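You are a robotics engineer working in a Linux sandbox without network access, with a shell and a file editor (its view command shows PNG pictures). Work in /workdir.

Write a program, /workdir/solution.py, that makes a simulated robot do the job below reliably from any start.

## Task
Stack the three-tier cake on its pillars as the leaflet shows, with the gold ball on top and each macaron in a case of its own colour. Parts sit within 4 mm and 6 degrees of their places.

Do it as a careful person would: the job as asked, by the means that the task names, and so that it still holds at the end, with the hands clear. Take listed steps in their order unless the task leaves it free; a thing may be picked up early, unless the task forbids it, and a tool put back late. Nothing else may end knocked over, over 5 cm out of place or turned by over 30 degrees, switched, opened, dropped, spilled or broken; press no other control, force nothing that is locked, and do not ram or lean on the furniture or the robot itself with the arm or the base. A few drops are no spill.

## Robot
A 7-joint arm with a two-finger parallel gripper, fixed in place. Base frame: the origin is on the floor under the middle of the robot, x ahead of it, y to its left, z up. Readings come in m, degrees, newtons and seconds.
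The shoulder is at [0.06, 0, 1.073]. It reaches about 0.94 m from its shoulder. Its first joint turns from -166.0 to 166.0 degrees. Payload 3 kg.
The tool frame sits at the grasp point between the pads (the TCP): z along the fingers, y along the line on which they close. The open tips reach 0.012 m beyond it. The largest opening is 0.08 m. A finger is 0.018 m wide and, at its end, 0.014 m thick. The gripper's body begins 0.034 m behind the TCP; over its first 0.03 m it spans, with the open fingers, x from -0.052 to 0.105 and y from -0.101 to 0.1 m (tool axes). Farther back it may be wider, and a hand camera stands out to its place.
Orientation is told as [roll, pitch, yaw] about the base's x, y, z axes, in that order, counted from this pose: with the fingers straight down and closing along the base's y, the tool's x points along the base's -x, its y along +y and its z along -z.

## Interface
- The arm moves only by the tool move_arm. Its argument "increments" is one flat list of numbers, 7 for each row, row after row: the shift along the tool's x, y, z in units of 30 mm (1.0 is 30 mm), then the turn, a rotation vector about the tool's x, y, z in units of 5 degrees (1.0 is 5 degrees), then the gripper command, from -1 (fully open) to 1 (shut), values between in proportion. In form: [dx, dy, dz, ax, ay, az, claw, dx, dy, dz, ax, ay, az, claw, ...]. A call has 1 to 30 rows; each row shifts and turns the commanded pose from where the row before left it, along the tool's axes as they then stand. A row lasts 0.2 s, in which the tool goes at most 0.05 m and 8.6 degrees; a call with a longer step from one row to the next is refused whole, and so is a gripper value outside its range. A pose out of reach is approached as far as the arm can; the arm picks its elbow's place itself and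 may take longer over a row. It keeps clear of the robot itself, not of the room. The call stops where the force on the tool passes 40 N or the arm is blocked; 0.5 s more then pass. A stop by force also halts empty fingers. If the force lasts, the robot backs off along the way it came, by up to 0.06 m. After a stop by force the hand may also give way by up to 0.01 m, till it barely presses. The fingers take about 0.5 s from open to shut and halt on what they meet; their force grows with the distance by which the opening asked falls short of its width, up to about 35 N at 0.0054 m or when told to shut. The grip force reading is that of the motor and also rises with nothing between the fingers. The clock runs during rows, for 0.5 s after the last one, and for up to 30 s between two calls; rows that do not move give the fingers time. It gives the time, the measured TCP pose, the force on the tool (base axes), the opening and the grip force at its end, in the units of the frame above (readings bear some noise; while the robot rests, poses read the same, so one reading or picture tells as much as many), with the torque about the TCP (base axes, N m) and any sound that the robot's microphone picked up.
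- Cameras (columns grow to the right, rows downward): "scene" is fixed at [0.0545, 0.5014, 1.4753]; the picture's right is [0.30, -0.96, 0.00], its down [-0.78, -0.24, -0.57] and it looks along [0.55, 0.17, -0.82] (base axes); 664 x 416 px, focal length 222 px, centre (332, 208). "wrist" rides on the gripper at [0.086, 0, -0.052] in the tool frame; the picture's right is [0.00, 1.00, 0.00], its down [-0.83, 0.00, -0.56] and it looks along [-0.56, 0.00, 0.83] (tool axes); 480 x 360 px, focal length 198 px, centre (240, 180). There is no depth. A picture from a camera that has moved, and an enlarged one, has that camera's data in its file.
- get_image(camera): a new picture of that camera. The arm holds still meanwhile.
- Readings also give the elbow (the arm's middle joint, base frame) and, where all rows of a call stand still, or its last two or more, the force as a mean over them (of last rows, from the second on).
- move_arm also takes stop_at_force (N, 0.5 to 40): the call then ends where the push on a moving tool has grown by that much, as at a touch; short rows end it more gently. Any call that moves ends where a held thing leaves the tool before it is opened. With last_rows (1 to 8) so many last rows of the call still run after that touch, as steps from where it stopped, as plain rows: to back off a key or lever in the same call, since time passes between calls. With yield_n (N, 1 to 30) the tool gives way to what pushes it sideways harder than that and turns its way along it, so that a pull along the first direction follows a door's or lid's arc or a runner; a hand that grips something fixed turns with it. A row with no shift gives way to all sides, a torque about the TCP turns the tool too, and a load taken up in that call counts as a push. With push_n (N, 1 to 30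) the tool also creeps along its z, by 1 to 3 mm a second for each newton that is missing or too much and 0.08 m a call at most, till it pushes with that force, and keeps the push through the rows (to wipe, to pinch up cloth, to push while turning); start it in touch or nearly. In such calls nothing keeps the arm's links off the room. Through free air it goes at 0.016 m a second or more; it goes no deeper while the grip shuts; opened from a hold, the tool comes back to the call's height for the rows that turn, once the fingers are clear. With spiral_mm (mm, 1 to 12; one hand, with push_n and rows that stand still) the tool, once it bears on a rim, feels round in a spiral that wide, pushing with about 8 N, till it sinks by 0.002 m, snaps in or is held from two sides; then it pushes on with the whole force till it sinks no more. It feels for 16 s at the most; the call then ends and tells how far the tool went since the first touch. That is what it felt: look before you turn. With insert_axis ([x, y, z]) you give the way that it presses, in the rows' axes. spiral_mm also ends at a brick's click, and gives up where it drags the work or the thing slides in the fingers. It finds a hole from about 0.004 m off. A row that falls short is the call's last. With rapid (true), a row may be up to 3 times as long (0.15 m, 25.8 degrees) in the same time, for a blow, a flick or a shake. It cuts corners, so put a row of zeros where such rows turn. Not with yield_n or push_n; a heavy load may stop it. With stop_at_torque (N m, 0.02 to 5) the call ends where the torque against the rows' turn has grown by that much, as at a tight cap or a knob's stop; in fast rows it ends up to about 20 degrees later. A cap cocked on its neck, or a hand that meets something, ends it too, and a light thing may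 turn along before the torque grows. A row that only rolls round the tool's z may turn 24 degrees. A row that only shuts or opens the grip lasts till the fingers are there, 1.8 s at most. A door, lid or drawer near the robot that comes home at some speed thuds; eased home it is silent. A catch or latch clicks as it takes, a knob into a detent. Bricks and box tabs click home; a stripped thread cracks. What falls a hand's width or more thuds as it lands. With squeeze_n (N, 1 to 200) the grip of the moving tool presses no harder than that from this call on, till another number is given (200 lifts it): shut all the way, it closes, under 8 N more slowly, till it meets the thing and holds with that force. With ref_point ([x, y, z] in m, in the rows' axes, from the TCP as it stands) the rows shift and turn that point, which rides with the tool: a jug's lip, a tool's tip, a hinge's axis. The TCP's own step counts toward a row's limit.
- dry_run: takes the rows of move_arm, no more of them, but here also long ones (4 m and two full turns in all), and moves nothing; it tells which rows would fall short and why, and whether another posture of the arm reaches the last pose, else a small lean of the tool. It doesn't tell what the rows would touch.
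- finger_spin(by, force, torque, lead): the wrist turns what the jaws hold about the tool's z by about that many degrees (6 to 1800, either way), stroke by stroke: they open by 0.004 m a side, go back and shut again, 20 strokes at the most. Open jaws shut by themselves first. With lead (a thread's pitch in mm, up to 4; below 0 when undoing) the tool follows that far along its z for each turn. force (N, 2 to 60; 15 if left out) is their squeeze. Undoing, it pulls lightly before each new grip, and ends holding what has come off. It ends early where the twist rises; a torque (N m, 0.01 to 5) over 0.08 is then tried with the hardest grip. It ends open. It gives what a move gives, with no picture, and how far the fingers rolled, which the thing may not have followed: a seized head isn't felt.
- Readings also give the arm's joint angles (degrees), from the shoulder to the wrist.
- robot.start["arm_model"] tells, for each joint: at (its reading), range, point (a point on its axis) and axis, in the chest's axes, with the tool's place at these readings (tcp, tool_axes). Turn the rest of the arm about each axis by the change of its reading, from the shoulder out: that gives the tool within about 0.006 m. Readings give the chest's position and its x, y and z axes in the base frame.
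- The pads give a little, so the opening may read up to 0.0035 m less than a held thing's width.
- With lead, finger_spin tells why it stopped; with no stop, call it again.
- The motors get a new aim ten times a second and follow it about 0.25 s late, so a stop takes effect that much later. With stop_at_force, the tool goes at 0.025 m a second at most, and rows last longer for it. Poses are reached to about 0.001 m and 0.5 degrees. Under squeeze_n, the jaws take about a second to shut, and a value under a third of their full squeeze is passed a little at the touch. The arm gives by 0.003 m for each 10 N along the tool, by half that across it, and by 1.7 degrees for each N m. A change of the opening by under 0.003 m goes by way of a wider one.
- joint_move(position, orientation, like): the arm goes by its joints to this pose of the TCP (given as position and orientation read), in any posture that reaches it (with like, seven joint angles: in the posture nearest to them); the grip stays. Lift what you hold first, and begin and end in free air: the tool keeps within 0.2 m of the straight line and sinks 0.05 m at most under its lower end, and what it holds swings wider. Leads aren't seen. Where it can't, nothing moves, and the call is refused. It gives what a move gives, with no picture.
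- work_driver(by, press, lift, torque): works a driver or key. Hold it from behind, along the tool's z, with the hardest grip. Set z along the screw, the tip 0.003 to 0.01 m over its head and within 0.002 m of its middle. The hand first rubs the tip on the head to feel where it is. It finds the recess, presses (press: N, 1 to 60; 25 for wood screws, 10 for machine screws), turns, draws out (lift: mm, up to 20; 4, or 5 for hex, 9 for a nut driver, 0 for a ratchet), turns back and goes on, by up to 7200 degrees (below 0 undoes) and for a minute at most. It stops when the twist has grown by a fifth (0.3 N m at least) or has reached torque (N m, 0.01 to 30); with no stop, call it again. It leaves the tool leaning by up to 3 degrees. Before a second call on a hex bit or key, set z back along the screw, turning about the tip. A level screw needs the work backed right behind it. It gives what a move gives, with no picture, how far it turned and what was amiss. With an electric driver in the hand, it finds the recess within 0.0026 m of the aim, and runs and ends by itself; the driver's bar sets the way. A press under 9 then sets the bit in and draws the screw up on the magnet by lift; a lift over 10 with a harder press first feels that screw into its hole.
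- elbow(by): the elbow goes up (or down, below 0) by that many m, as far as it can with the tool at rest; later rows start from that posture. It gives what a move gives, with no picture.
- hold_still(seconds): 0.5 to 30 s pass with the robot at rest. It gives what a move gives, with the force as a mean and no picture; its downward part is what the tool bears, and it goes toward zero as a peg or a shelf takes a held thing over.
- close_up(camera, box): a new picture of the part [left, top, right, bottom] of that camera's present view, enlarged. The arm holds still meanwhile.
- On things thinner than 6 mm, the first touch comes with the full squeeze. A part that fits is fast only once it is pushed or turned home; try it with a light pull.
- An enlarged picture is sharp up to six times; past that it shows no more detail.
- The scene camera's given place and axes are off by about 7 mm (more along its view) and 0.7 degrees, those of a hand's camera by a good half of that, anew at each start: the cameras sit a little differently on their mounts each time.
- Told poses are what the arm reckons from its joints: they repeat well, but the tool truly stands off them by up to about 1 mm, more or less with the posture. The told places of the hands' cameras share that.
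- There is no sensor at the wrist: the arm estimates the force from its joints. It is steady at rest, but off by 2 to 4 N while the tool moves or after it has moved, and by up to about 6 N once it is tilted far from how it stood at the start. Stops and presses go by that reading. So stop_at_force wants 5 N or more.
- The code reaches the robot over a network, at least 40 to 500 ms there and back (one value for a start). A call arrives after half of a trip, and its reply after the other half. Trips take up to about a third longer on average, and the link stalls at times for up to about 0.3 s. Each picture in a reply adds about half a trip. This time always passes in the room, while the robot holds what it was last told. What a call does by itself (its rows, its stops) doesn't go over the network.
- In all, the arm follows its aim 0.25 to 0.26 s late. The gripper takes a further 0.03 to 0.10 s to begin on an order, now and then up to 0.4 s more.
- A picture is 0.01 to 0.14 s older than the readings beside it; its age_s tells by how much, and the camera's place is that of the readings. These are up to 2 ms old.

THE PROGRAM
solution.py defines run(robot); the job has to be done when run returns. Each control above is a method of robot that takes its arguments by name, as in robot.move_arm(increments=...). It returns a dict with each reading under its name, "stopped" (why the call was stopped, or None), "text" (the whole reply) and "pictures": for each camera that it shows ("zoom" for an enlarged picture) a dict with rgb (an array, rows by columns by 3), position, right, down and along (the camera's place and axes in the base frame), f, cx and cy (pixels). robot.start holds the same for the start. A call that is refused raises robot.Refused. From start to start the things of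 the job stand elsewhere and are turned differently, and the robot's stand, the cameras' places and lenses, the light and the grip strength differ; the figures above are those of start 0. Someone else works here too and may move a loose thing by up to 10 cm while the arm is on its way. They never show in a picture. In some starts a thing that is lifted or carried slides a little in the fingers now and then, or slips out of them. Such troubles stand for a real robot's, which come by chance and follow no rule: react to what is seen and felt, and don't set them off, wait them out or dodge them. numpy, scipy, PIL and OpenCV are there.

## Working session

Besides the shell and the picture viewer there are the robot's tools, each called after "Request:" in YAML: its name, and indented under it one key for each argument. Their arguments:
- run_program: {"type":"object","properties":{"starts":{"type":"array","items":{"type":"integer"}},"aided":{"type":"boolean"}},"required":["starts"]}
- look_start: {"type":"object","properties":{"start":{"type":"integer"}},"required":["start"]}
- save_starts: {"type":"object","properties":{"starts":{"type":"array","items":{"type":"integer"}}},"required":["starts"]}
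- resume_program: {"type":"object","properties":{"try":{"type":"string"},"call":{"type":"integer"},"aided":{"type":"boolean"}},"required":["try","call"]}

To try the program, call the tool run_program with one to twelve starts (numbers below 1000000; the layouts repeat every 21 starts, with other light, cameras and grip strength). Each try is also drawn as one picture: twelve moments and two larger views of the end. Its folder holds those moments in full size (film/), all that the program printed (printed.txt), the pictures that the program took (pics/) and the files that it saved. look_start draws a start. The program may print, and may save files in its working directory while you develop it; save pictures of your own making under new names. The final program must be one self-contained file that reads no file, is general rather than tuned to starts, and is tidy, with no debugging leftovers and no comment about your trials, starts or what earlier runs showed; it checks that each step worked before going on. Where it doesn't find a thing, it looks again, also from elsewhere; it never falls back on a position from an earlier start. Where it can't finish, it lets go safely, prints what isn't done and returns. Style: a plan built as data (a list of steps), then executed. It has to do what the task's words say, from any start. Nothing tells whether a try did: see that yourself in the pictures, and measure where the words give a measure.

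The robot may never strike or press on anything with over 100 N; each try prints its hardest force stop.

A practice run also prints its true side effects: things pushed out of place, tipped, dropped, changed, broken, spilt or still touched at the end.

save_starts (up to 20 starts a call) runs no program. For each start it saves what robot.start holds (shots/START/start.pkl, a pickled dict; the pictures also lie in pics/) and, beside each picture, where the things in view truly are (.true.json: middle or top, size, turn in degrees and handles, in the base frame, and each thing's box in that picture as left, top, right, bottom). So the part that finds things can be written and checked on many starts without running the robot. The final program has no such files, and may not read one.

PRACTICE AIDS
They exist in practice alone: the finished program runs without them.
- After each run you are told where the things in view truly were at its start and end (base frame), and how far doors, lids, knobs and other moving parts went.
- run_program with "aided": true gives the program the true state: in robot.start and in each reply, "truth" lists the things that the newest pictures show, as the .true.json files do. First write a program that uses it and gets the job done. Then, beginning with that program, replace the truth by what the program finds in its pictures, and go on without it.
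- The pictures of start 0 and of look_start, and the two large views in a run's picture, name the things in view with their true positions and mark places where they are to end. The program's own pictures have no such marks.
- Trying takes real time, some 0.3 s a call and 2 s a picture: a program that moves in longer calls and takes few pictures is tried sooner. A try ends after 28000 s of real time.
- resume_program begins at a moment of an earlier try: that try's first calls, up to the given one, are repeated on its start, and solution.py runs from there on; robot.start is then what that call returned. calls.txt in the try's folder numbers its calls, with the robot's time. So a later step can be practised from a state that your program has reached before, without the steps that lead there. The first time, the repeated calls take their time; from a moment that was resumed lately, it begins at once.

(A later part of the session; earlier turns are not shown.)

```bash
cd /workdir; cat src/20_vision.py
```

```text
# ------------------------------------------------------------------------------------------ vision

TINTS = {"pink": (-19.0, 0.12, 19.0), "teal": (182.0, 0.22, 22.0), "yellow": (48.0, 0.24, 13.0),
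         "gold": (44.0, 0.24, 24.0), "blue": (232.0, 0.3, 30.0), "wood": (32.0, 0.11, 14.0)}


class Lens:
    """What is known of a camera beyond its told data: how it sits, and the counter's colour in it."""

    def __init__(self, white):
        self.mount, self.white = Pose(), np.array(white, np.float32)


class View:
    def __init__(self, picture, lens, opening=None):
        left, _, right = np.linalg.svd(np.column_stack([picture[k] for k in ("right", "down", "along")]))
        self.told, self.lens, self.opening = Pose(picture["position"], left @ right), lens, opening
        self.f, self.centre = picture["f"], np.array([picture["cx"], picture["cy"]]) - 0.5
        self.rgb = np.asarray(picture["rgb"], np.float32)
        self.size = np.array(self.rgb.shape[1::-1])
        self.channels = {}

    @property
    def pose(self):
        return self.told @ self.lens.mount

    @property
    def tool(self):
        return self.told @ CAMERA.inverse

    def project(self, points):
        local = self.pose.inverse(points)
        return self.centre + self.f * local[..., :2] / np.maximum(local[..., 2:], 1e-3)

    def ray(self, pixels):
        xy = (np.asarray(pixels) - self.centre) / self.f
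        return unit(np.concatenate([xy, np.ones_like(xy[..., :1])], axis=-1) @ self.pose.R.T)

    def pixel_size(self, point):
        return max(float(self.pose.inverse(point)[2]), 0.01) / self.f

    def channel(self, name):
        if name not in self.channels:
            self.channels[name] = self.work_out(name).astype(np.float32)
        return self.channels[name]

    def work_out(self, name):
        if name == "free":
            return self.clear_of_hand()
        if name[0] == "pattern":
            return self.pattern(name[1])
        colour = self.rgb / self.lens.white
        r, g, b = np.moveaxis(colour / (colour.sum(axis=2, keepdims=True) + 0.15), 2, 0)
        if name == "light":
            return np.log(colour.mean(axis=2) + 0.12)
        if name == "warm":
            return (colour[..., 0] - colour[..., 2]) / 2
        if name == "colour":
            return np.dstack([self.channel("light"), 3 * (r - g), 3 * (g - b)])
        hue, fullness, spread = TINTS[name]
        u, v = r - (g + b) / 2, 0.866 * (g - b)
        off = wrap(np.degrees(np.arctan2(v, u)) - hue) / spread
        share = np.hypot(u, v) / fullness
        return np.minimum(share, 1.0) * np.exp(-off ** 4 - (share / 2.8) ** 8)

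    def pattern(self, blur):
        """The picture's detail at one scale, with the lighting evened out."""
        def smooth(image, sigma):
            free = self.channel("free")
            return cv2.GaussianBlur(image * free[..., None], (0, 0), sigma) / (cv2.GaussianBlur(free, (0, 0), sigma)[..., None] + 1e-3)

        detail = smooth(self.channel("colour"), blur) - smooth(self.channel("colour"), 4 * blur)
        return detail / np.sqrt(smooth(detail ** 2, 6 * blur) + np.square([0.03, 0.012, 0.012]))

    def clear_of_hand(self):
        mask = np.ones(self.rgb.shape[:2], np.uint8)
        if self.opening is not None:
            pieces = [[(x, side * (self.opening / 2 + y), z) for x in (-0.011, 0.011) for z, inner, outer in pair
                       for y in (inner + 0.0005, outer + 0.0015)]
                      for pair in zip(FINGER_PROFILE, FINGER_PROFILE[1:]) for side in (-1, 1)]
            pieces.append(list(itertools.product((-0.02, 0.021), (-0.1, 0.1), (-0.033, -0.06))))
            for piece in pieces:
                cv2.fillConvexPoly(mask, cv2.convexHull(np.int32(self.project(self.tool(piece)))), 0)
        return mask

    def sample(self, name, pixels, border=cv2.BORDER_REPLICATE):
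        grid = np.float32(pixels).reshape(len(pixels), -1, 2)
        values = cv2.remap(self.channel(name), grid, None, cv2.INTER_LINEAR, borderMode=border)
        return values.reshape(pixels.shape[:-1] + values.shape[2:])

    def shows(self, pixels):
        return self.sample("free", pixels, cv2.BORDER_CONSTANT) > 0.99


class Map:
    """A level grid on which pictures are laid out as seen from straight above."""

    def __init__(self, centre, half, step):
        self.step = step
        ticks = np.arange(-half, half + step / 2, step)
        self.points = np.dstack([*np.meshgrid(ticks, ticks), np.zeros((len(ticks),) * 2)]) + centre

    def draw(self, view, channel):
        """A channel of a view, and where the view shows the grid at all."""
        pixels = view.project(self.points)
        return view.sample(channel, pixels), view.shows(pixels).astype(np.float32)

    def ring(self, inner, outer):
        """A kernel that averages over a ring."""
        reach = int(outer / self.step) + 2
        r = np.hypot(*np.mgrid[-reach:reach + 1, -reach:reach + 1]) * self.step
        kernel = np.clip(np.minimum(r - inner if inner else 1.0, outer - r) / self.step + 0.5, 0, 1)
        return np.float32(kernel / kernel.sum())

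    def mean(self, image, inner, outer):
        return cv2.filter2D(np.float32(image), -1, self.ring(inner, outer), borderType=cv2.BORDER_CONSTANT)

    def bar(self, image, yaw, length, width):
        """Averages over a rectangle."""
        ticks = span(np.hypot(length, width) / 2 + self.step, self.step)
        along, across, _ = np.moveaxis(np.abs(np.dstack(np.meshgrid(ticks, ticks, [0.0])) @ turn(Z, yaw)), 2, 0)
        kernel = np.clip(np.minimum(length / 2 - along, width / 2 - across) / self.step + 0.5, 0, 1)
        return cv2.filter2D(np.float32(image), -1, np.float32(kernel / kernel.sum()), borderType=cv2.BORDER_CONSTANT)

    def fetched(self, image, offset):
        """Gives each cell the value found at an offset from it."""
        shift = np.float32([[1, 0, -offset[0] / self.step], [0, 1, -offset[1] / self.step]])
        return cv2.warpAffine(np.float32(image), shift, image.shape[::-1])

    def peaks(self, scores, least, spacing, most):
        """The best places in a stack of scores, each with the number of its layer."""
        score, found = np.max(scores, axis=0), []
        while len(found) < most and score.max() > least:
            row, column = np.unravel_index(score.argmax(), score.shape)
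            found.append((self.points[row, column], int(np.argmax([layer[row, column] for layer in scores]))))
            cv2.circle(score, (int(column), int(row)), int(spacing / self.step), -1.0, -1)
        return found


@dataclass
class Edge:
    """Points of a model's edge in one view; the channel falls along the normals, or is colour and just changes."""
    view: View
    points: np.ndarray
    normals: np.ndarray
    channel: str

    def where(self, keep):
        return Edge(self.view, self.points[keep], self.normals[keep], self.channel)


def revolved(profile, count=60):
    return np.vstack([circle(radius, z, count) for radius, z in profile])


def outline_edge(view, pose, body, channel, count=90):
    """The outline of a convex body."""
    pixels = view.project(pose(body))
    order = cv2.convexHull(np.float32(pixels), returnPoints=False)[:, 0]
    order = np.append(order, order[0])
    sides = np.diff(pixels[order], axis=0)
    marks = np.concatenate([[0.0], np.cumsum(np.linalg.norm(sides, axis=1))])
    places = (np.arange(count) + 0.5) / count * marks[-1]
    points = np.column_stack([np.interp(places, marks, body[order, k]) for k in range(3)])
    return Edge(view, points, unit(sides[np.searchsorted(marks, places) - 1][:, ::-1] * [1, -1]), channel)


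def circle_edge(view, pose, centre, radius, channel, falls=1, count=48):
    """A circle round a model's upright; the channel falls outward (1) or inward (-1)."""
    out = circle(1.0, 0.0, count)
    points = centre + radius * out
    pixels = view.project(pose(points))
    normals = unit((view.project(pose(points + 1e-4 * np.cross(Z, out))) - pixels)[:, ::-1] * [1, -1])
    sign = np.sign(np.sum(normals * (view.project(pose(points + 1e-4 * out)) - pixels), axis=1))
    return Edge(view, points, falls * sign[:, None] * normals, channel)


def step_across(edge, pixels, gap):
    """How strongly the picture changes across an edge, for any number of placings of it."""
    before, after = (edge.view.sample(edge.channel, pixels + side * gap * edge.normals) for side in (-1, 1))
    return np.linalg.norm(before - after, axis=-1) if edge.channel == "colour" else before - after


def trace(edge, pose, reach):
    """Looks across an edge for where the picture has it: the pixels found and their weights."""
    view, size = edge.view, edge.view.pixel_size(pose(edge.points).mean(axis=0))
    pixels = view.project(pose(edge.points))
    span = max(reach / size, 2.5)
    ticks = np.arange(-int(2 * span) - 6, int(2 * span) + 7) / 2
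    lines = pixels[:, None] + ticks[:, None] * edge.normals[:, None]
    along = (edge.normals[:, ::-1] * [1, -1])[:, None]
    profile = sum(view.sample(edge.channel, lines + k * along) for k in (-2, -1, 0, 1, 2)) / 5
    slope = -2 * gaussian_filter1d(profile, 2.4, axis=1, order=1, mode="nearest")
    slope = np.linalg.norm(slope, axis=2) if edge.channel == "colour" else slope
    peaked = (slope >= np.roll(slope, 1, axis=1)) & (slope >= np.roll(slope, -1, axis=1)) & (np.abs(ticks) <= span)
    worth = np.sqrt(np.maximum(slope, 0)) * np.exp(-0.5 * (ticks / span) ** 2) * peaked
    best, rows = np.clip(worth.argmax(axis=1), 1, len(ticks) - 2), np.arange(len(pixels))
    a, b, c = (slope[rows, best + k] for k in (-1, 0, 1))
    offsets = ticks[best] + np.clip(0.25 * (a - c) / np.minimum(a - 2 * b + c, -1e-9), -0.25, 0.25)
    found = pixels + offsets[:, None] * edge.normals
    weights = np.clip((b - 0.004) / 0.03, 0, 1) * (worth.max(axis=1) > 0) * view.shows(found)
    return found, weights, size


def misses(pose, traces):
    """Weighted distances, in millimetres, between a model's edges and those traced."""
    return np.concatenate([1e3 * size * np.sqrt(weights)
                           * np.sum((edge.view.project(pose(edge.points)) - found) * edge.normals, axis=1)
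                           for edge, (found, weights, size) in traces])


class Gauge:
    """Measures a shape's pose in some views, leaving out what the given solids or the shape itself hide.

    Changes of pose are shifts (mm) and turns (degrees) along a frame's axes, about a pivot on the shape.
    """

    def __init__(self, shape, views, solids=(), frame=np.eye(3), pivot=None):
        self.shape, self.views, self.solids, self.frame = shape, views, list(solids), frame
        self.pivot = shape.middle if pivot is None else pivot

    def changed(self, pose, change):
        return pose.turned(turn(self.frame @ change[3:]), pose(self.pivot)).shifted(self.frame @ change[:3] / 1e3)

    def edges(self, pose):
        solids, edges = self.solids + self.shape.solids(pose), []
        for edge in (edge for view in self.views for edge in self.shape.edges(view, pose) if len(edge.points)):
            points = pose(edge.points)
            edges.append(edge.where(edge.view.shows(edge.view.project(points)) & ~hidden(points, edge.view.pose.p, solids)))
        return [edge for edge in edges if len(edge.points)]

    def contrast(self, pose, gap=0.0015):
        return sum(np.tanh(step_across(edge, edge.view.project(pose(edge.points)),
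                                       max(gap / edge.view.pixel_size(pose.p), 1.0)) / 0.35).sum() for edge in self.edges(pose))

    def placings(self, pose, points, changes):
        """Where points of the shape come to lie after each of many changes."""
        turns = Rotation.from_rotvec(np.radians(changes[:, 3:] @ self.frame.T)).as_matrix()
        pivot = pose(self.pivot)
        return (pose(points) - pivot) @ turns.transpose(0, 2, 1) + (pivot + changes[:, :3] @ self.frame.T / 1e3)[:, None]

    def best(self, guess, changes, gap):
        """The change at which the edges meet the most contrast."""
        score = np.zeros(len(changes))
        for edge in self.edges(guess):
            edge = edge.where(slice(None, None, 2))
            pixels = edge.view.project(self.placings(guess, edge.points, changes))
            steps = step_across(edge, pixels, max(gap / edge.view.pixel_size(guess(self.shape.middle)), 1.0))
            score += np.sum(np.tanh(steps / 0.35) * edge.view.shows(pixels), axis=1)
        return changes[score.argmax()]

    def search(self, guess, ranges, gap):
        return self.best(guess, np.array(list(itertools.product(*ranges)), float), gap)

    def hunt(self, guess, spread, gaps=(0.003, 0.002, 0.0012), trials=2000):
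        """The pose near a guess that ever finer random trials lead to."""
        for k, gap in enumerate(gaps):
            changes = np.vstack([np.zeros(6), np.random.default_rng(k).normal(size=(trials, 6)) * spread / 2 ** k])
            guess = self.changed(guess, self.best(guess, changes, gap))
        return guess

    def fit(self, guess, spread, reaches=(0.003, 0.0015, 0.0008), start=np.zeros(6)):
        """The pose that fits best and the share of its edges found; spread is the doubt in the guess."""
        spread, change = np.array(spread, float), np.array(start, float)
        free = spread > 0

        def pose_of(values):
            change[free] = values
            return self.changed(guess, change)

        pose = pose_of(change[free])
        for reach in reaches:
            traces = [(edge, trace(edge, pose, reach)) for edge in self.edges(pose)]
            if sum(len(edge.points) for edge, _ in traces) < 20:
                return pose, 0.0
            near = 1e3 * max(0.25 * reach, 0.5 * min(size for _, (_, _, size) in traces))

            def residuals(values):
                d = misses(pose_of(values), traces) / near
                return np.concatenate([0.6 * np.sign(d) * np.sqrt(np.log1p(d * d)), values / spread[free]])

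            pose = pose_of(least_squares(residuals, change[free], max_nfev=12).x)
        met = [(weights > 0.15) & (np.abs(misses(pose, [(edge, (found, 1.0, size))])) < max(1e3 * size, 0.7))
               for edge, (found, weights, size) in traces]
        return pose, float(np.concatenate(met).mean())



class Portrait:
    """A tier's marbling and rim in a view in which its pose is known; later views are measured against it."""

    def __init__(self, view, tier, pose):
        points, normals = tier.surface
        facing = np.sum(normals * unit(pose.inverse(view.pose.p) - points), axis=1) > 0.25
        points = points[facing & view.shows(view.project(pose(points)))]
        self.points = points[~hidden(pose(points), view.pose.p, tier.solids(pose))]
        self.view, self.pixels = view, view.project(pose(self.points))

    def fit(self, gauge, guess):
        """The pose at which the gauge's view is most like the portrait, and the likeness."""
        view, changes = gauge.views[0], np.array(list(itertools.product(*gauge.shape.slides)), float)
        pixels = view.project(gauge.placings(guess, self.points[::11], changes))
        seen = (view.sample(("pattern", 6), pixels) * view.shows(pixels)[..., None]).reshape(len(changes), -1)
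        score = unit(seen) @ self.view.sample(("pattern", 6), self.pixels[::11]).ravel()
        starts = [guess] + [gauge.changed(guess, change) for change in changes[np.argsort(-score)[:3]]]
        return max((self.refine(gauge, pose) for pose in starts), key=lambda found: found[1])

    def refine(self, gauge, pose):
        view = gauge.views[0]
        for blur in (5.0, 2.5, 1.3):
            shown = view.shows(view.project(pose(self.points)))
            if shown.mean() < 0.4:
                return pose, 0.0
            wanted = self.view.sample(("pattern", blur), self.pixels[shown]).ravel()

            def seen(changes):
                pixels = view.project(gauge.placings(pose, self.points[shown], changes))
                return view.sample(("pattern", blur), pixels).reshape(len(changes), -1)

            def slopes(change):
                return (seen(change + 0.05 * blur * np.eye(6)) - seen(change - 0.05 * blur * np.eye(6))).T / (0.1 * blur)

            change = least_squares(lambda v: seen(v[None])[0] - wanted, np.zeros(6), slopes, loss="soft_l1", f_scale=0.5, max_nfev=9).x
            pose, likeness = gauge.changed(pose, change), float(unit(seen(change[None])[0]) @ unit(wanted))
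        return pose, likeness
```

```bash
cd /workdir; cat src/25_models.py
```

```text
# ------------------------------------------------------------------------------------------ shapes

@dataclass(frozen=True, eq=False)
class Grip:
    """A way to hold a part across a width, with the hand's pose and the offset it comes from in the part's frame.

    The fingers come at one opening and let go at another. A lean marks a grip on a plate's rim from above,
    and a risk one that is only taken where the others are awkward.
    """
    pose: Pose
    width: float
    opening: float
    release: float
    squeeze: float
    lead_in: tuple = (0.0, 0.0, 0.0)
    lean: float = 0.0
    risk: float = 0.0

    def moved(self, by):
        return replace(self, pose=by @ self.pose, lead_in=by.R @ self.lead_in)


def pinch(height, pitch, depth=0.003):
    """The hand in a part's frame, with the pads' middle on the part's axis."""
    axes = hand_axes(0.0, pitch)
    return Pose(height * Z - depth * axes[:, 2], axes)


class Shape:
    """A kind of thing, of which the job has a count.

    Drums (radius, bottom, top, rounding) enclose it. Turns about its axis leave it the same, and so does turning it
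    over where it is reversible. A part is seated in one of its grips; its spare grips only serve to move it on the
    counter, where it lies as in its resting pose. In the hand it may be off by its play, or have slid.
    """
    name, count, drums, turns, reversible = "", 1, (), range(0, 360, 15), False
    middle, size, resting = np.zeros(3), 0.0, Pose()
    grips, spare_grips = (), ()
    play, speed, hover, headroom = (1, 1, 2, 1, 1.5, 1), 0.18, 0.05, 0.022
    slides = (span(6, 2), [0], span(12, 1.5), [0], span(14, 2), [0])

    @cached_property
    def symmetries(self):
        sides = [Pose()] + [Pose(2 * self.middle, turn(Y, 180))] * self.reversible
        return [side @ spin(yaw) for side in sides for yaw in self.turns]

    def variants(self, pose):
        return [pose @ symmetry for symmetry in self.symmetries]

    def all_of(self, grips):
        return [grip.moved(symmetry) for grip in grips for symmetry in self.symmetries]

    def solids(self, pose):
        return [Drum(pose, *drum) for drum in self.drums]

    @cached_property
    def skin(self):
        return np.vstack([circle(radius - (rounding if z in (bottom, top) else 0), z, 24 if radius > 0.03 else 8)
                          for radius, bottom, top, rounding in self.drums
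                          for z in np.linspace(bottom, top, 3 + int((top - bottom) / 0.02))])


class Macaron(Shape):
    RADIUS, HEIGHT = 0.0207, 0.024
    SHELL = [(0.012, 0.012), (0.0165, 0.0108), (0.0202, 0.0075), (RADIUS, 0.0049), (0.0201, 0.0032)]
    BODY = revolved([(radius, 0.012 + side * z) for radius, z in SHELL for side in (-1, 1)])
    drums, middle, size = [(RADIUS, 0.0, HEIGHT, 0.007)], HEIGHT / 2 * Z, 0.024
    count, reversible, headroom, play = 2, True, 0.09, (2, 1, 2, 1.5, 3, 1.5)

    def __init__(self, colour):
        self.name, self.colour = f"{colour} macaron", colour
        self.grips = self.spare_grips = [
            Grip(pinch(0.0075 + 0.0127 * np.cos(np.radians(45 - abs(pitch))), pitch), 2 * self.RADIUS, 0.058, 0.051, 12)
            for pitch in range(-50, 51, 10)]

    def edges(self, view, pose):
        outline, eye = outline_edge(view, pose, self.BODY, self.colour), pose.inverse(view.pose.p) - self.middle
        radius, z = self.SHELL[-1]
        filling = circle_edge(view, pose, self.middle + np.sign(eye[2]) * z * Z, radius, self.colour)
        facing = np.sum(unit(flat(filling.points)) * unit(eye + self.middle - filling.points), axis=1) > 0.45
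        return [outline.where(np.abs(outline.points[:, 2] - self.middle[2]) > 0.0045),
                filling.where(facing & (view.pixel_size(pose.p) < 0.0005))]


class Pillar(Shape):
    count, reversible = 4, True
    slides = (span(6, 2), [0], span(27, 1.5), [0], span(14, 2), [0])

    def __init__(self, name, radius, length, colour):
        self.name, self.radius, self.length, self.colour = name, radius, length, colour
        self.drums, self.middle, self.size = [(radius, 0.0, length, 0.003)], length / 2 * Z, length / 2
        self.body = revolved([(radius - 0.002, 0.0), (radius, 0.003), (radius, length - 0.003), (radius - 0.002, length)])
        self.resting = Pose(radius * Z, turn(Y, 90)) @ Pose(-self.middle)
        self.grips = [self.grip(pinch(length - 0.019 + abs(pitch) * 1e-4, pitch)) for pitch in (0, -15, 15, -25, 25, -35, -45)]
        self.grips += [self.shallow_grip(length - 0.022, pitch) for pitch in (-45, 65)]
        self.spare_grips = [self.shallow_grip(share * length, pitch) for share in (0.25, 0.5, 0.75) for pitch in (-90, -75, -60, -45, 65)]

    def grip(self, pose, risk=0.0):
        return Grip(pose, 2 * self.radius, 2 * self.radius + 0.013, 2 * self.radius + 0.01, 25, risk=risk)

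    def shallow_grip(self, height, pitch):
        """A grip that keeps the fingers' corners off the counter on which the pillar lies."""
        along, across, _ = np.abs(heading(pitch))
        return self.grip(pinch(height, pitch, FINGER_TIP + (0.0013 + 0.009 * along - self.radius) / across), 1.5)

    def edges(self, view, pose):
        ends = [circle_edge(view, pose, z * Z, self.radius - 0.002, "colour", 1, 32) for z, side in ((0.0, -1), (self.length, 1))
                if side * unit(view.pose.p - pose(z * Z)) @ pose.axis > 0.4]
        return [outline_edge(view, pose, self.body, "colour", 120)] + ends


class Ball(Shape):
    RADIUS, CENTRE, STICK = 0.016, 0.056, 0.003
    name, colour, middle, size = "gold ball", "gold", CENTRE * Z, 0.06
    drums = [(RADIUS, CENTRE - RADIUS, CENTRE + RADIUS, RADIUS), (STICK, 0.0, CENTRE, 0.002)]
    STICK_BODY = revolved([(0.001, 0.0), (STICK, 0.004), (STICK, CENTRE - RADIUS + 0.004)])
    play, resting = (2, 1, 3, 3, 3, 3), Pose(RADIUS * Z, turn(Y, 76.0)) @ Pose(-CENTRE * Z)

    def __init__(self):
        """The hand camera can tell how the stick slants only in a grip that is nearly in line with it."""
        self.grips = [self.grip(pinch(self.CENTRE, pitch, 0.005)) for pitch in range(0, -36, -5)]
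        self.spare_grips = []
        for yaw, pitch in itertools.product(range(0, 360, 10), (-26, -13, 0, 13, 26, 35, 44)):
            for depth, risk in ((0.005, 0.0), (0.008, 2.0)):
                pose = self.resting.inverse @ spin(yaw) @ pinch(self.RADIUS, pitch, depth)
                if clearance(np.outer(np.linspace(0.0, 0.04, 21), Z), finger_solids(pose, 2 * self.RADIUS)) > self.STICK + 0.0005:
                    self.spare_grips.append(self.grip(pose, risk))
                    break

    def grip(self, pose, risk=0.0):
        return Grip(pose, 2 * self.RADIUS, 0.043, 0.041, 20, risk=risk)

    def edges(self, view, pose):
        eye = pose.inverse(view.pose.p) - self.middle
        share = self.RADIUS / np.linalg.norm(eye)
        rim = self.middle + self.RADIUS * circle(np.sqrt(1 - share ** 2), share, 60) @ swing(Z, eye).T
        return [outline_edge(view, pose, rim, "gold", 60), outline_edge(view, pose, self.STICK_BODY, "light", 60)]


class Tier(Shape):
    """A cake with gold-ringed sockets in its top."""
    turns = range(0, 360, 90)

    def __init__(self, name, radius, height, socket_circle, ring):
        self.name, self.radius, self.height, self.ring = name, radius, height, ring
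        self.sockets = circle(socket_circle, height, 4 if socket_circle else 1)
        self.middle, self.drums = height / 2 * Z, [(socket_circle + 0.02, height - 0.001, height, 0.0)]

    def socket_edges(self, view, pose):
        if unit(view.pose.p - pose(self.height * Z)) @ pose.axis < 0.3:
            return []
        return [circle_edge(view, pose, centre, radius, "warm", falls, 32)
                for centre in self.sockets for radius, falls in zip(self.ring, (-1, 1))]

    edges = socket_edges


class BottomTier(Tier):
    BOARD, BOARD_TOP = 0.148, 0.012
    CASE_CIRCLE, CASE_RADIUS, CASE_FLOOR, CASE_TOP = 0.1173, 0.025, 0.012, 0.0185

    def __init__(self, *measures):
        super().__init__(*measures)
        self.size = self.BOARD
        self.drums = [(self.BOARD, 0.0, self.BOARD_TOP, 0.0), (self.radius, 0.0, self.height, 0.003)]

    def edges(self, view, pose):
        board = revolved([(self.BOARD, 0.0), (self.BOARD, self.BOARD_TOP)], 180)
        return self.socket_edges(view, pose) + [outline_edge(view, pose, board, "gold", 160)]


class UpperTier(Tier):
    """A cake on a plate that has a rim of sixteen flats, and four cups for feet."""
    RIM_BOTTOM, RIM_TOP, RIM_WALL, FOOT, FLAT = 0.014, 0.0297, 0.003, 0.0115, 22.5
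    speed, hover = 0.12, 0.055
    slides = (span(9, 3), [0], span(6, 3), span(18, 3), span(12, 3), span(4, 4))

    def __init__(self, *measures, rim, foot_circle, lean, bite, heavy):
        """A heavy tier sags in a grip on its rim; it is carried with a finger under its plate."""
        super().__init__(*measures)
        self.rim, self.size, self.feet, self.heavy = rim, rim + 0.005, circle(foot_circle, 0.0, 4), heavy
        self.drums = [(foot_circle + self.FOOT, 0.0, self.RIM_BOTTOM, 0.0), (rim, self.RIM_BOTTOM, self.RIM_TOP, 0.0),
                      (self.radius, self.RIM_BOTTOM, self.height, 0.005)]
        self.cake = revolved([(self.radius, self.RIM_TOP)] + [
            (self.radius - inset, self.height - drop) for inset, drop in ((0, 0.005), (0.0015, 0.0015), (0.005, 0))], 90)
        self.spare_grips = [self.rim_grip(lean, bite, side).moved(spin(direction - 90))
                            for direction in np.arange(self.FLAT / 2, 90, self.FLAT) for side in (0, 180)]
        self.grips = [self.level_grip(side).moved(spin(direction - 90))
                      for direction in (15, 45, 75) for side in (0, 180)] if heavy else self.spare_grips

    def rim_grip(self, lean, bite, side):
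        """The hand astride the rim, leaning outward so that the inner finger clears the cake."""
        axes, slope = turn(X, -lean) @ hand_axes(side), np.radians(lean)
        width, along = (self.RIM_WALL + bite * np.sin(slope)) / np.cos(slope), axes[:, 2]
        inner_edge = np.array([0.0, self.rim - self.RIM_WALL, self.RIM_TOP])
        pose = Pose(inner_edge + (width / 2 + 0.0013) * np.cross(X, along) + (bite - FINGER_TIP) * along, axes)
        return Grip(pose, width, width + 0.004, width + 0.004, 14, (0.0, 0.016 * np.tan(slope) - 0.003, 0.016), lean)

    def level_grip(self, side):
        """The hand level, one finger under the plate and one on its rim."""
        pose = Pose([0.0, self.radius + 0.0035 + FINGER_TIP, (self.RIM_BOTTOM + self.RIM_TOP) / 2], turn(X, -90) @ hand_axes(side))
        return Grip(pose, self.RIM_TOP - self.RIM_BOTTOM, 0.025, 0.023, 200, (0.0, 0.03, 0.0))

    @property
    def surface(self):
        """Points on the rim and on the cake's side, and their normals."""
        rings = [(self.rim, z, 1.0, 0.0) for z in np.arange(self.RIM_BOTTOM + 0.003, self.RIM_TOP, 0.0012)]
        rings += [(radius, self.RIM_TOP, 0.0, 1.0) for radius in np.linspace(self.rim - self.RIM_WALL, self.rim, 6)]
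        rings += [(self.radius, z, 1.0, 0.0) for z in np.arange(self.RIM_TOP, self.height - 0.004, 0.0015)]
        return revolved([ring[:2] for ring in rings], 180), revolved([ring[2:] for ring in rings], 180)

    def edges(self, view, pose):
        wall = circle_edge(view, pose, self.RIM_BOTTOM * Z, self.rim - 0.0007, "colour", 1, 120)
        facing = np.sum(unit(flat(wall.points)) * unit(pose.inverse(view.pose.p) - wall.points), axis=1) > 0.25
        cake = outline_edge(view, pose, self.cake, "colour", 160)
        return self.socket_edges(view, pose) + [wall.where(facing), cake.where(cake.points[:, 2] > self.RIM_TOP + 0.003)] + [
            circle_edge(view, pose, self.RIM_TOP * Z, radius, "light", falls, 120)
            for radius, falls in ((self.rim, 1), (self.rim - self.RIM_WALL, -1))]


class Feet(Shape):
    """The cups under an upper tier's plate."""

    def __init__(self, tier):
        self.tier, self.middle = tier, tier.middle
        self.foot = revolved([(tier.FOOT, 0.0), (tier.FOOT, tier.RIM_BOTTOM + 0.003)], 36)

    def solids(self, pose):
        return self.tier.solids(pose)[1:] + [Drum(pose @ Pose(foot), self.tier.FOOT, 0.0, 0.02) for foot in self.tier.feet]

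    def edges(self, view, pose):
        return [outline_edge(view, pose, self.foot + foot, "colour", 60) for foot in self.tier.feet]


class Rack(Shape):
    """The wooden block that holds the pillars, long ones in one row and short ones in the other."""
    LOW, HIGH, FLOOR = (-0.112, -0.046, 0.0), (0.112, 0.046, 0.031), 0.006
    COLUMNS, ROW, BALL_HOLE = (-0.046, 0.0, 0.046, 0.092), 0.027, -0.093
    name, middle, size = "rack", 0.03 * Z, 0.13

    def solids(self, pose):
        return [Block(pose, self.LOW, self.HIGH)]

    def edges(self, view, pose):
        return [outline_edge(view, pose, np.array(list(itertools.product(*zip(self.LOW, self.HIGH)))), "wood", 160)]

    def stock(self):
        return [(shape, Pose([x, side * self.ROW, self.FLOOR])) for shape, side in ((LONG, -1), (SHORT, 1)) for x in self.COLUMNS]


class Leaflet(Shape):
    """A leaning sheet: x runs along its foot and y up its face."""
    WIDTH, HEIGHT = 0.42, 0.33

    def solids(self, pose):
        return [Block(pose, (-self.WIDTH / 2, 0.0, -0.12), (self.WIDTH / 2, self.HEIGHT, 0.0))]

    def edges(self, view, pose):
        sheet = np.array([(x * self.WIDTH / 2, y, 0.0) for x in (-1, 1) for y in (0.008, 0.2)])
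        edge = outline_edge(view, pose, sheet, "light", 200)
        return [edge.where(np.abs(edge.points[:, 0]) > self.WIDTH / 2 - 1e-6)]


class Brink(Shape):
    """A stretch of the counter's edge: x runs along it and y inward."""

    def __init__(self, first, last):
        self.points = np.outer(np.linspace(first, last, 160), X)

    def edges(self, view, pose):
        along = unit(view.project(pose(self.points + 1e-3 * X)) - view.project(pose(self.points)))
        return [Edge(view, self.points, along[:, ::-1] * [-1, 1], "light")]


MACARONS = {colour: Macaron(colour) for colour in ("pink", "teal", "yellow")}
LONG, SHORT = Pillar("long pillar", 0.008, 0.110, "white"), Pillar("short pillar", 0.007, 0.092, "gold")
BOTTOM = BottomTier("bottom tier", 0.09, 0.072, 0.0467, (0.0094, 0.0116))
SOCKETS = Tier("sockets", 0.09, 0.072, 0.0467, (0.0094, 0.0116))
MIDDLE = UpperTier("middle tier", 0.06, 0.068, 0.034, (0.0084, 0.0106),
                   rim=0.082, foot_circle=0.0467, lean=20.0, bite=0.0095, heavy=True)
TOP = UpperTier("top tier", 0.037, 0.060, 0.0, (0.0044, 0.0066),
                rim=0.058, foot_circle=0.034, lean=23.0, bite=0.011, heavy=False)
BALL, RACK, LEAFLET = Ball(), Rack(), Leaflet()


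@dataclass(eq=False)
class Thing:
    shape: Shape
    pose: Pose

    @property
    def middle(self):
        return self.pose(self.shape.middle)

    @property
    def solids(self):
        return self.shape.solids(self.pose)

    @property
    def way_out(self):
        """The direction in which it is lifted: along its axis where it stands in a hole."""
        return self.pose.axis if self.shape in (LONG, SHORT, BALL) and self.pose.lean < 20 else Z


def solids_of(things):
    return [solid for thing in things for solid in thing.solids]
```

```bash
cd /workdir; cat src/30_motion.py src/60_hand.py
```

```text
# -------------------------------------------------------------------------------------- kinematics

def azimuth(point):
    return float(bearing(point - SHOULDER))


def angles_round(axis, a, b):
    """The turns about axes from directions a to directions b, which are square to them."""
    return np.degrees(np.arctan2(np.sum(axis * np.cross(a, b), axis=-1), np.sum(a * b, axis=-1)))


def spun(a, axis, angles):
    """Directions turned about axes that are square to them."""
    cos, sin, _ = heading(angles).T[..., None]
    return cos * a + sin * np.cross(axis, a)


class Postures:
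    """The arm's joint angles and links for tool poses, to rank them before the robot is asked.

    The elbow is straight over the line from shoulder to wrist, or swivelled round it; the angles hold for the former.
    """
    UPPER_ARM, FOREARM, WRIST_OFFSET, HAND, LINK_RADIUS = 0.3266, 0.3928, 0.088, 0.21, 0.06
    SHOULDER_BEND, WRIST_BEND = 14.6, 12.1
    FOREARM_BALLS = ((0.37, 0.0), (0.3, 0.0), (0.22, 0.0), (0.15, 0.05), (0.075, 0.06), (0.0, 0.075), (0.0, 0.0))
    LOW, HIGH = np.array([[-158, -93, -158, 34, -158, -27, -205], [158, 93, 158, 168, 158, 173, 115]])

    def __init__(self, poses, swivel=0.0):
        R = np.array([pose.R for pose in poses])
        fingers = R[:, :, 2]
        wrist = flange = np.array([pose.p for pose in poses]) - self.HAND * fingers - SHOULDER
        for _ in range(4):
            reach, out = np.clip(np.linalg.norm(wrist, axis=1), 0.1, 0.719), unit(wrist)
            at_shoulder, at_wrist = (np.degrees(np.arccos((reach ** 2 + a ** 2 - b ** 2) / (2 * reach * a)))
                                     for a, b in itertools.permutations((self.UPPER_ARM, self.FOREARM)))
            side = spun(unit(np.cross(Z, out)), out, swivel)
            along = spun(out, side, at_wrist + self.WRIST_BEND)
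            hinge = unit(np.cross(along, fingers))
            hinge[np.sum(hinge * side, axis=1) < -0.85] *= -1
            wrist = flange - self.WRIST_OFFSET * np.cross(fingers, hinge)
        lift = np.degrees(np.arccos(out[:, 2])) - at_shoulder - self.SHOULDER_BEND
        self.angles = np.column_stack([
            bearing(out), lift, 0 * lift, at_shoulder + at_wrist + self.SHOULDER_BEND + self.WRIST_BEND, angles_round(along, side, hinge),
            angles_round(hinge, along, fingers), wrap(angles_round(fingers, hinge, R[:, :, 1]) + 45.0) - 45.0])
        self.links = SHOULDER + np.stack([wrist - back * along + aside * hinge for back, aside in self.FOREARM_BALLS] + [flange], axis=1)

    @property
    def strain(self):
        """Grows as a posture nears a joint's limit, full stretch or the wrist's singular line; infinite past a limit."""
        q = self.angles
        room = np.minimum(q - self.LOW, self.HIGH - q)
        return (np.square(np.maximum(1 - room / 25, 0)).sum(axis=1) + 4 * np.square(np.maximum(1 - np.abs(q[:, 5]) / 25, 0))
                + np.square(q[:, 4] / 110) + np.where(room.min(axis=1) < 0, np.inf, 0.0))


def winding(pose):
    """The hand's yaw, counted on past a half turn as the wrist's range has it."""
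    q = Postures([pose]).angles[0]
    by_joints = q[0] - q[4] - q[6]
    return by_joints + wrap(bearing(-swing(pose.axis, -Z) @ pose.R[:, 0]) - by_joints)


def line(start, goal, step=0.02):
    """Poses on a straight way on which the wrist doesn't wind past its limits and a load stays level."""
    yaw = winding(goal) - winding(start)
    unwound = Pose(goal.p, turn(Z, -yaw) @ goal.R)
    distance, angle = start.gap(unwound)
    count = max(1, int(np.ceil(max(distance / step, max(angle, abs(yaw)) / 10))))
    poses = [start.toward(unwound, k / count) for k in range(1, count + 1)]
    return [pose.turned(turn(Z, yaw * k / count), pose.p) for k, pose in enumerate(poses, 1)]


# --------------------------------------------------------------------------------------------- arm

class Arm:
    """Moves the tool along lists of poses and keeps track of the pose last commanded."""

    def __init__(self, robot):
        self.robot = robot
        self.claw = max(-1.0, 1 - 2 * robot.start["opening"] / FULL_OPENING)
        self.held_width = 0.0
        self.read(robot.start)
        self.aim, self.readings = self.pose, 1

    def read(self, reply):
        R = Rotation.from_euler("xyz", reply["orientation"], degrees=True).as_matrix()
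        self.pose = Pose(reply["position"], R @ FINGERS_DOWN)
        self.opening, self.joints = reply["opening"], np.array(reply["joint angles"])
        self.force = np.array(reply["ft_force"])

    def rows(self, path):
        return [float(v) for a, b in zip([self.aim] + path, path)
                for v in (*(a.R.T @ (b.p - a.p) / 0.03), *(turn_vector(a.R.T @ b.R) / 5), self.claw)]

    def can_follow(self, path):
        picks = np.unique(np.linspace(0, len(path) - 1, 30).round().astype(int))
        try:
            return "would fall short" not in self.robot.dry_run(increments=self.rows([path[k] for k in picks]))
        except self.robot.Refused:
            return False

    def paced(self, path, speed):
        """One pose for each row, starting and ending gently."""
        knots = [self.aim] + path
        efforts = [max(d / (0.2 * speed), a / min(8.0, 50 * speed), 1e-9)
                   for d, a in (p.gap(q) for p, q in zip(knots, path))]
        marks = np.concatenate([[0.0], np.cumsum(efforts)])
        count = int(np.ceil(marks[-1])) + (2 if marks[-1] > 1 else 0)
        pace = np.minimum(np.minimum(np.arange(1, count + 1), np.arange(count, 0, -1)), 2.5) if count > 3 else np.ones(count)
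        places = np.interp(np.cumsum(pace) / pace.sum() * marks[-1], marks, np.arange(len(knots)))
        legs = np.minimum(places.astype(int), len(path) - 1)
        return [knots[leg].toward(knots[leg + 1], place - leg) for leg, place in zip(legs, places)]

    def follow(self, path, speed=0.18, rest=0, **options):
        """Runs through the poses; gives the reason where the robot stopped early."""
        poses = self.paced(path, speed)
        poses += [poses[-1]] * rest
        for first in range(0, len(poses), 30):
            chunk = poses[first:first + 30]
            reply = self.robot.move_arm(increments=self.rows(chunk), **options)
            self.read(reply)
            self.aim, self.readings = (self.pose, 1) if reply["stopped"] else (chunk[-1], self.readings)
            if self.held_width and (self.opening < 0.4 * self.held_width or "left the tool" in str(reply["stopped"])):
                raise Slipped("it slipped from the fingers")
            if reply["stopped"]:
                return reply["stopped"]
        self.readings = min(self.readings + 1, 4)
        self.aim = self.aim.toward(self.pose, 1.0 if self.aim.gap(self.pose)[0] > 0.004 else 1 / self.readings)
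        return None

    def move(self, path, speed=0.18, rest=0):
        stopped = self.follow(path, speed, rest)
        if stopped:
            raise Trouble(f"the arm was stopped: {stopped}")

    def touch(self, goal, force, speed=0.025):
        """Goes straight toward a pose and tells whether the tool met something first."""
        return self.follow([goal], speed, stop_at_force=force) is not None

    def feel_to(self, goal, speed=0.025):
        """Goes gently to a pose that should be free."""
        self.touch(goal, 7.0, speed)
        if self.pose.gap(goal)[0] > 0.003:
            raise Trouble("the fingers met something on the way")

    def right_elbow(self, by_joints):
        """Undoes the swivel that the elbow gathers on the way; going by the joints does it fully, but sways the tool."""
        if abs(self.joints[2]) < 20:
            return
        like = Postures([self.aim]).angles[0]
        if by_joints and np.abs(like - self.joints)[3:].max() < 45:
            orientation = Rotation.from_matrix(self.aim.R @ FINGERS_DOWN).as_euler("xyz", degrees=True)
            with suppress(self.robot.Refused):
                self.read(self.robot.joint_move(position=self.aim.p.tolist(), orientation=orientation.tolist(), like=like.tolist()))
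                self.aim, self.readings = self.pose, 1
        else:
            with suppress(self.robot.Refused):
                self.read(self.robot.elbow(by=0.3))

    def set_opening(self, width, shift=np.zeros(3), **options):
        self.claw = float(np.clip(1 - 2 * width / FULL_OPENING, -1, 1))
        self.read(self.robot.move_arm(increments=self.rows([self.aim.shifted(shift)]), **options))
        self.aim = self.aim.shifted(shift)

    def squeeze(self, force):
        """Shuts the fingers with at most that force and gives it time to build up."""
        self.set_opening(0.0, squeeze_n=force)
        self.read(self.robot.move_arm(increments=self.rows([self.aim] * 4)))

# -------------------------------------------------------------------------------------------- hand

class Hand:
    """Plans and makes the moves of the hand, its camera and what it holds, clear of the scene."""

    def __init__(self, robot, scene):
        self.robot, self.scene, self.arm = robot, scene, Arm(robot)
        self.lens = Lens(np.median(robot.start["pictures"]["wrist"]["rgb"].reshape(-1, 3), axis=0))
        self.held = self.grip = None

    @property
    def load(self):
        """The held part where it is now; its pose in self.held is in the tool's frame."""
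        return Thing(self.held.shape, self.arm.pose @ self.held.pose)

    def skin(self):
        load = [self.held.pose(self.held.shape.skin)] if self.held else []
        return np.vstack([HAND_SKIN, finger_skin(self.arm.opening)] + load)

    def room(self, poses, skin, solids, floor=0.0):
        """How far the skin stays from the solids, and from a floor over the counter, in each pose."""
        points = np.array([pose(skin) for pose in poses]).reshape(-1, len(skin), 3)
        return np.minimum(clearance(points, solids), self.scene.above_counter(points).min(axis=1) - floor)

    def elbow_room(self, poses, solids):
        """How far the arm's links stay from the solids and the counter, however the elbow swivels on the way."""
        links = np.concatenate([Postures(poses, swivel).links for swivel in (-30, 0, 30)], axis=1)
        return np.minimum(clearance(links, solids, 0.12), self.scene.above_counter(links).min(axis=1)) - Postures.LINK_RADIUS

    def rate(self, poses, opening, solids):
        """The cost of working in each pose with the fingers at an opening."""
        costs = Postures(poses).strain + np.square(np.degrees(np.arccos(np.clip([-pose.axis[2] for pose in poses], -1, 1))) / 45)
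        for gauge, least, ample in ((lambda left: self.room(left, finger_skin(opening), solids, -0.001), 0.001, 0.008),
                                    (lambda left: self.room(left, HAND_SKIN, solids), 0.003, 0.025),
                                    (lambda left: self.elbow_room(left, solids), 0.005, 0.04)):
            left = np.flatnonzero(np.isfinite(costs))
            if len(left):
                room = gauge([poses[k] for k in left])
                costs[left] += np.where(room > least, 3 * np.square(np.maximum(1 - room / ample, 0)), np.inf)
        return costs

    def detour(self, poses):
        """How long the way to each pose is, roughly."""
        q = Postures([self.arm.aim] + poses).angles
        return np.linalg.norm([pose.p - self.arm.aim.p for pose in poses], axis=1) / 0.5 + np.abs(q[1:, 6] - q[0, 6]) / 300

    def routes(self, goal, margin):
        """Ways that clear the scene: the straight one, and the lowest ones up, across and down, some of them bowed."""
        start, skin, solids = self.arm.aim, self.skin(), self.scene.solids()

        def room(poses, floor=0.0):
            return np.minimum(self.room(poses, skin, solids, floor), self.elbow_room(poses, solids))

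        def raised(end, height, pull):
            radius = apart(end.p, SHOULDER)
            outward = np.clip(radius - pull, min(radius, 0.42), max(radius, 0.68)) - radius
            return end.shifted(max(height - end.p[2], 0) * Z + outward * unit(flat(end.p - SHOULDER)))

        ends = np.minimum(room([start, goal]), margin) - 0.003
        direct = line(start, goal)
        distance, angle = start.gap(goal)
        floor, least = (0.0, ends.min()) if distance < 0.03 and angle < 15 else (0.03, margin)
        if room(direct, floor).min() > least:
            yield direct
        for pull in (0.0, 0.08, -0.06, 0.18):
            for height in np.arange(min(start.p[2], goal.p[2]), CEILING + 0.02, 0.02):
                a, b = (raised(end, height, pull) for end in (start, goal))
                legs = line(start, a), line(a, b), line(b, goal)
                if room([a] + legs[1], 0.03).min() > margin and all(room(leg).min() > end for leg, end in zip(legs[::2], ends)):
                    yield legs[0] + legs[1] + legs[2]
                    break

    def travel(self, goal):
        """Goes to a pose; ways that strain the arm are tried last."""
        arm, speed = self.arm, self.held.shape.speed if self.held else Shape.speed
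        for margin, easy in ((0.02, True), (0.008, True), (0.012, False)):
            for path in self.routes(goal, margin):
                if np.isfinite(Postures(path).strain).all() == easy and arm.can_follow(path):
                    arm.move(path, speed, rest=2)
                    return arm.right_elbow(not self.held and self.room([goal], self.skin(), self.scene.solids())[0] > 0.04)
        raise NoWay("there is no clear way to the next pose")

    def picture(self):
        return View(self.robot.get_image(camera="wrist")["pictures"]["wrist"], self.lens, self.arm.opening)

    def close_up(self, *things):
        """An enlarged picture of the part of the view that holds the things."""
        camera = self.arm.pose @ CAMERA @ self.lens.mount
        whole = self.robot.start["pictures"]["wrist"]
        size = np.array(whole["rgb"].shape[1::-1])
        local = camera.inverse(np.vstack([thing.pose(thing.shape.skin) for thing in things]))
        pixels = np.clip(size / 2 + whole["f"] * local[:, :2] / np.maximum(local[:, 2:], 0.01), 0, size)
        margin = 0.014 * whole["f"] / max(np.median(local[:, 2]), 0.08)
        half = size / 2 * np.clip(((np.ptp(pixels, axis=0) + 2 * margin) / size).max(), 1 / 6, 1)
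        centre = np.clip((pixels.min(axis=0) + pixels.max(axis=0)) / 2, half, size - half)
        reply = self.robot.close_up(camera="wrist", box=[int(round(v)) for v in (*(centre - half), *(centre + half))])
        return View(reply["pictures"]["zoom"], self.lens, self.arm.opening)

    def look_at(self, thing, distance=0.22, slant=18.0, avoid=None):
        """Brings the camera to where it has a free view of a thing, if asked from another side than before."""
        point, solids, poses, costs = thing.middle, self.scene.solids(), [], []
        for spin, off_axis, steeper, farther in itertools.product(range(-90, 200, 30), (12, 26, 42, 56), (-12, 0, 8), (1.0, 1.35)):
            yaw, angle = azimuth(point) + spin, slant + steeper
            back = np.cos(np.radians(angle)) * Z - np.sin(np.radians(angle)) * heading(yaw)
            poses.append(camera_at(point + distance * farther * back, hand_axes(yaw, off_axis - angle)))
            costs.append(abs(steeper) * slant / 700 + farther + abs(off_axis - 26) / 50
                         + (2 * (angle_between(back, avoid - point) < 15) if avoid is not None else 0))
        costs = np.array(costs) + self.detour(poses) + Postures(poses).strain
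        room = np.minimum(self.room(poses, self.skin(), solids), self.elbow_room(poses, solids))
        costs[(room < 0.022) | (np.array([pose.p[2] for pose in poses]) > CEILING)] = np.inf
        marks, others, order = thing.pose(thing.shape.skin[::3]), self.scene.solids(thing), cheapest(costs, 60)
        for k in order:
            costs[k] += 6 * hidden(marks, poses[k](CAMERA.p), others).mean()
        self.travel_to_any([poses[k] for k in sorted(order, key=costs.__getitem__)[:5]])

    def travel_to_any(self, goals):
        """Goes to the first of the poses to which there is a way, and gives its number."""
        for number, goal in enumerate(goals):
            try:
                self.travel(goal)
                return number
            except NoWay:
                continue
        raise NoWay("there is no clear way to the next pose")
```

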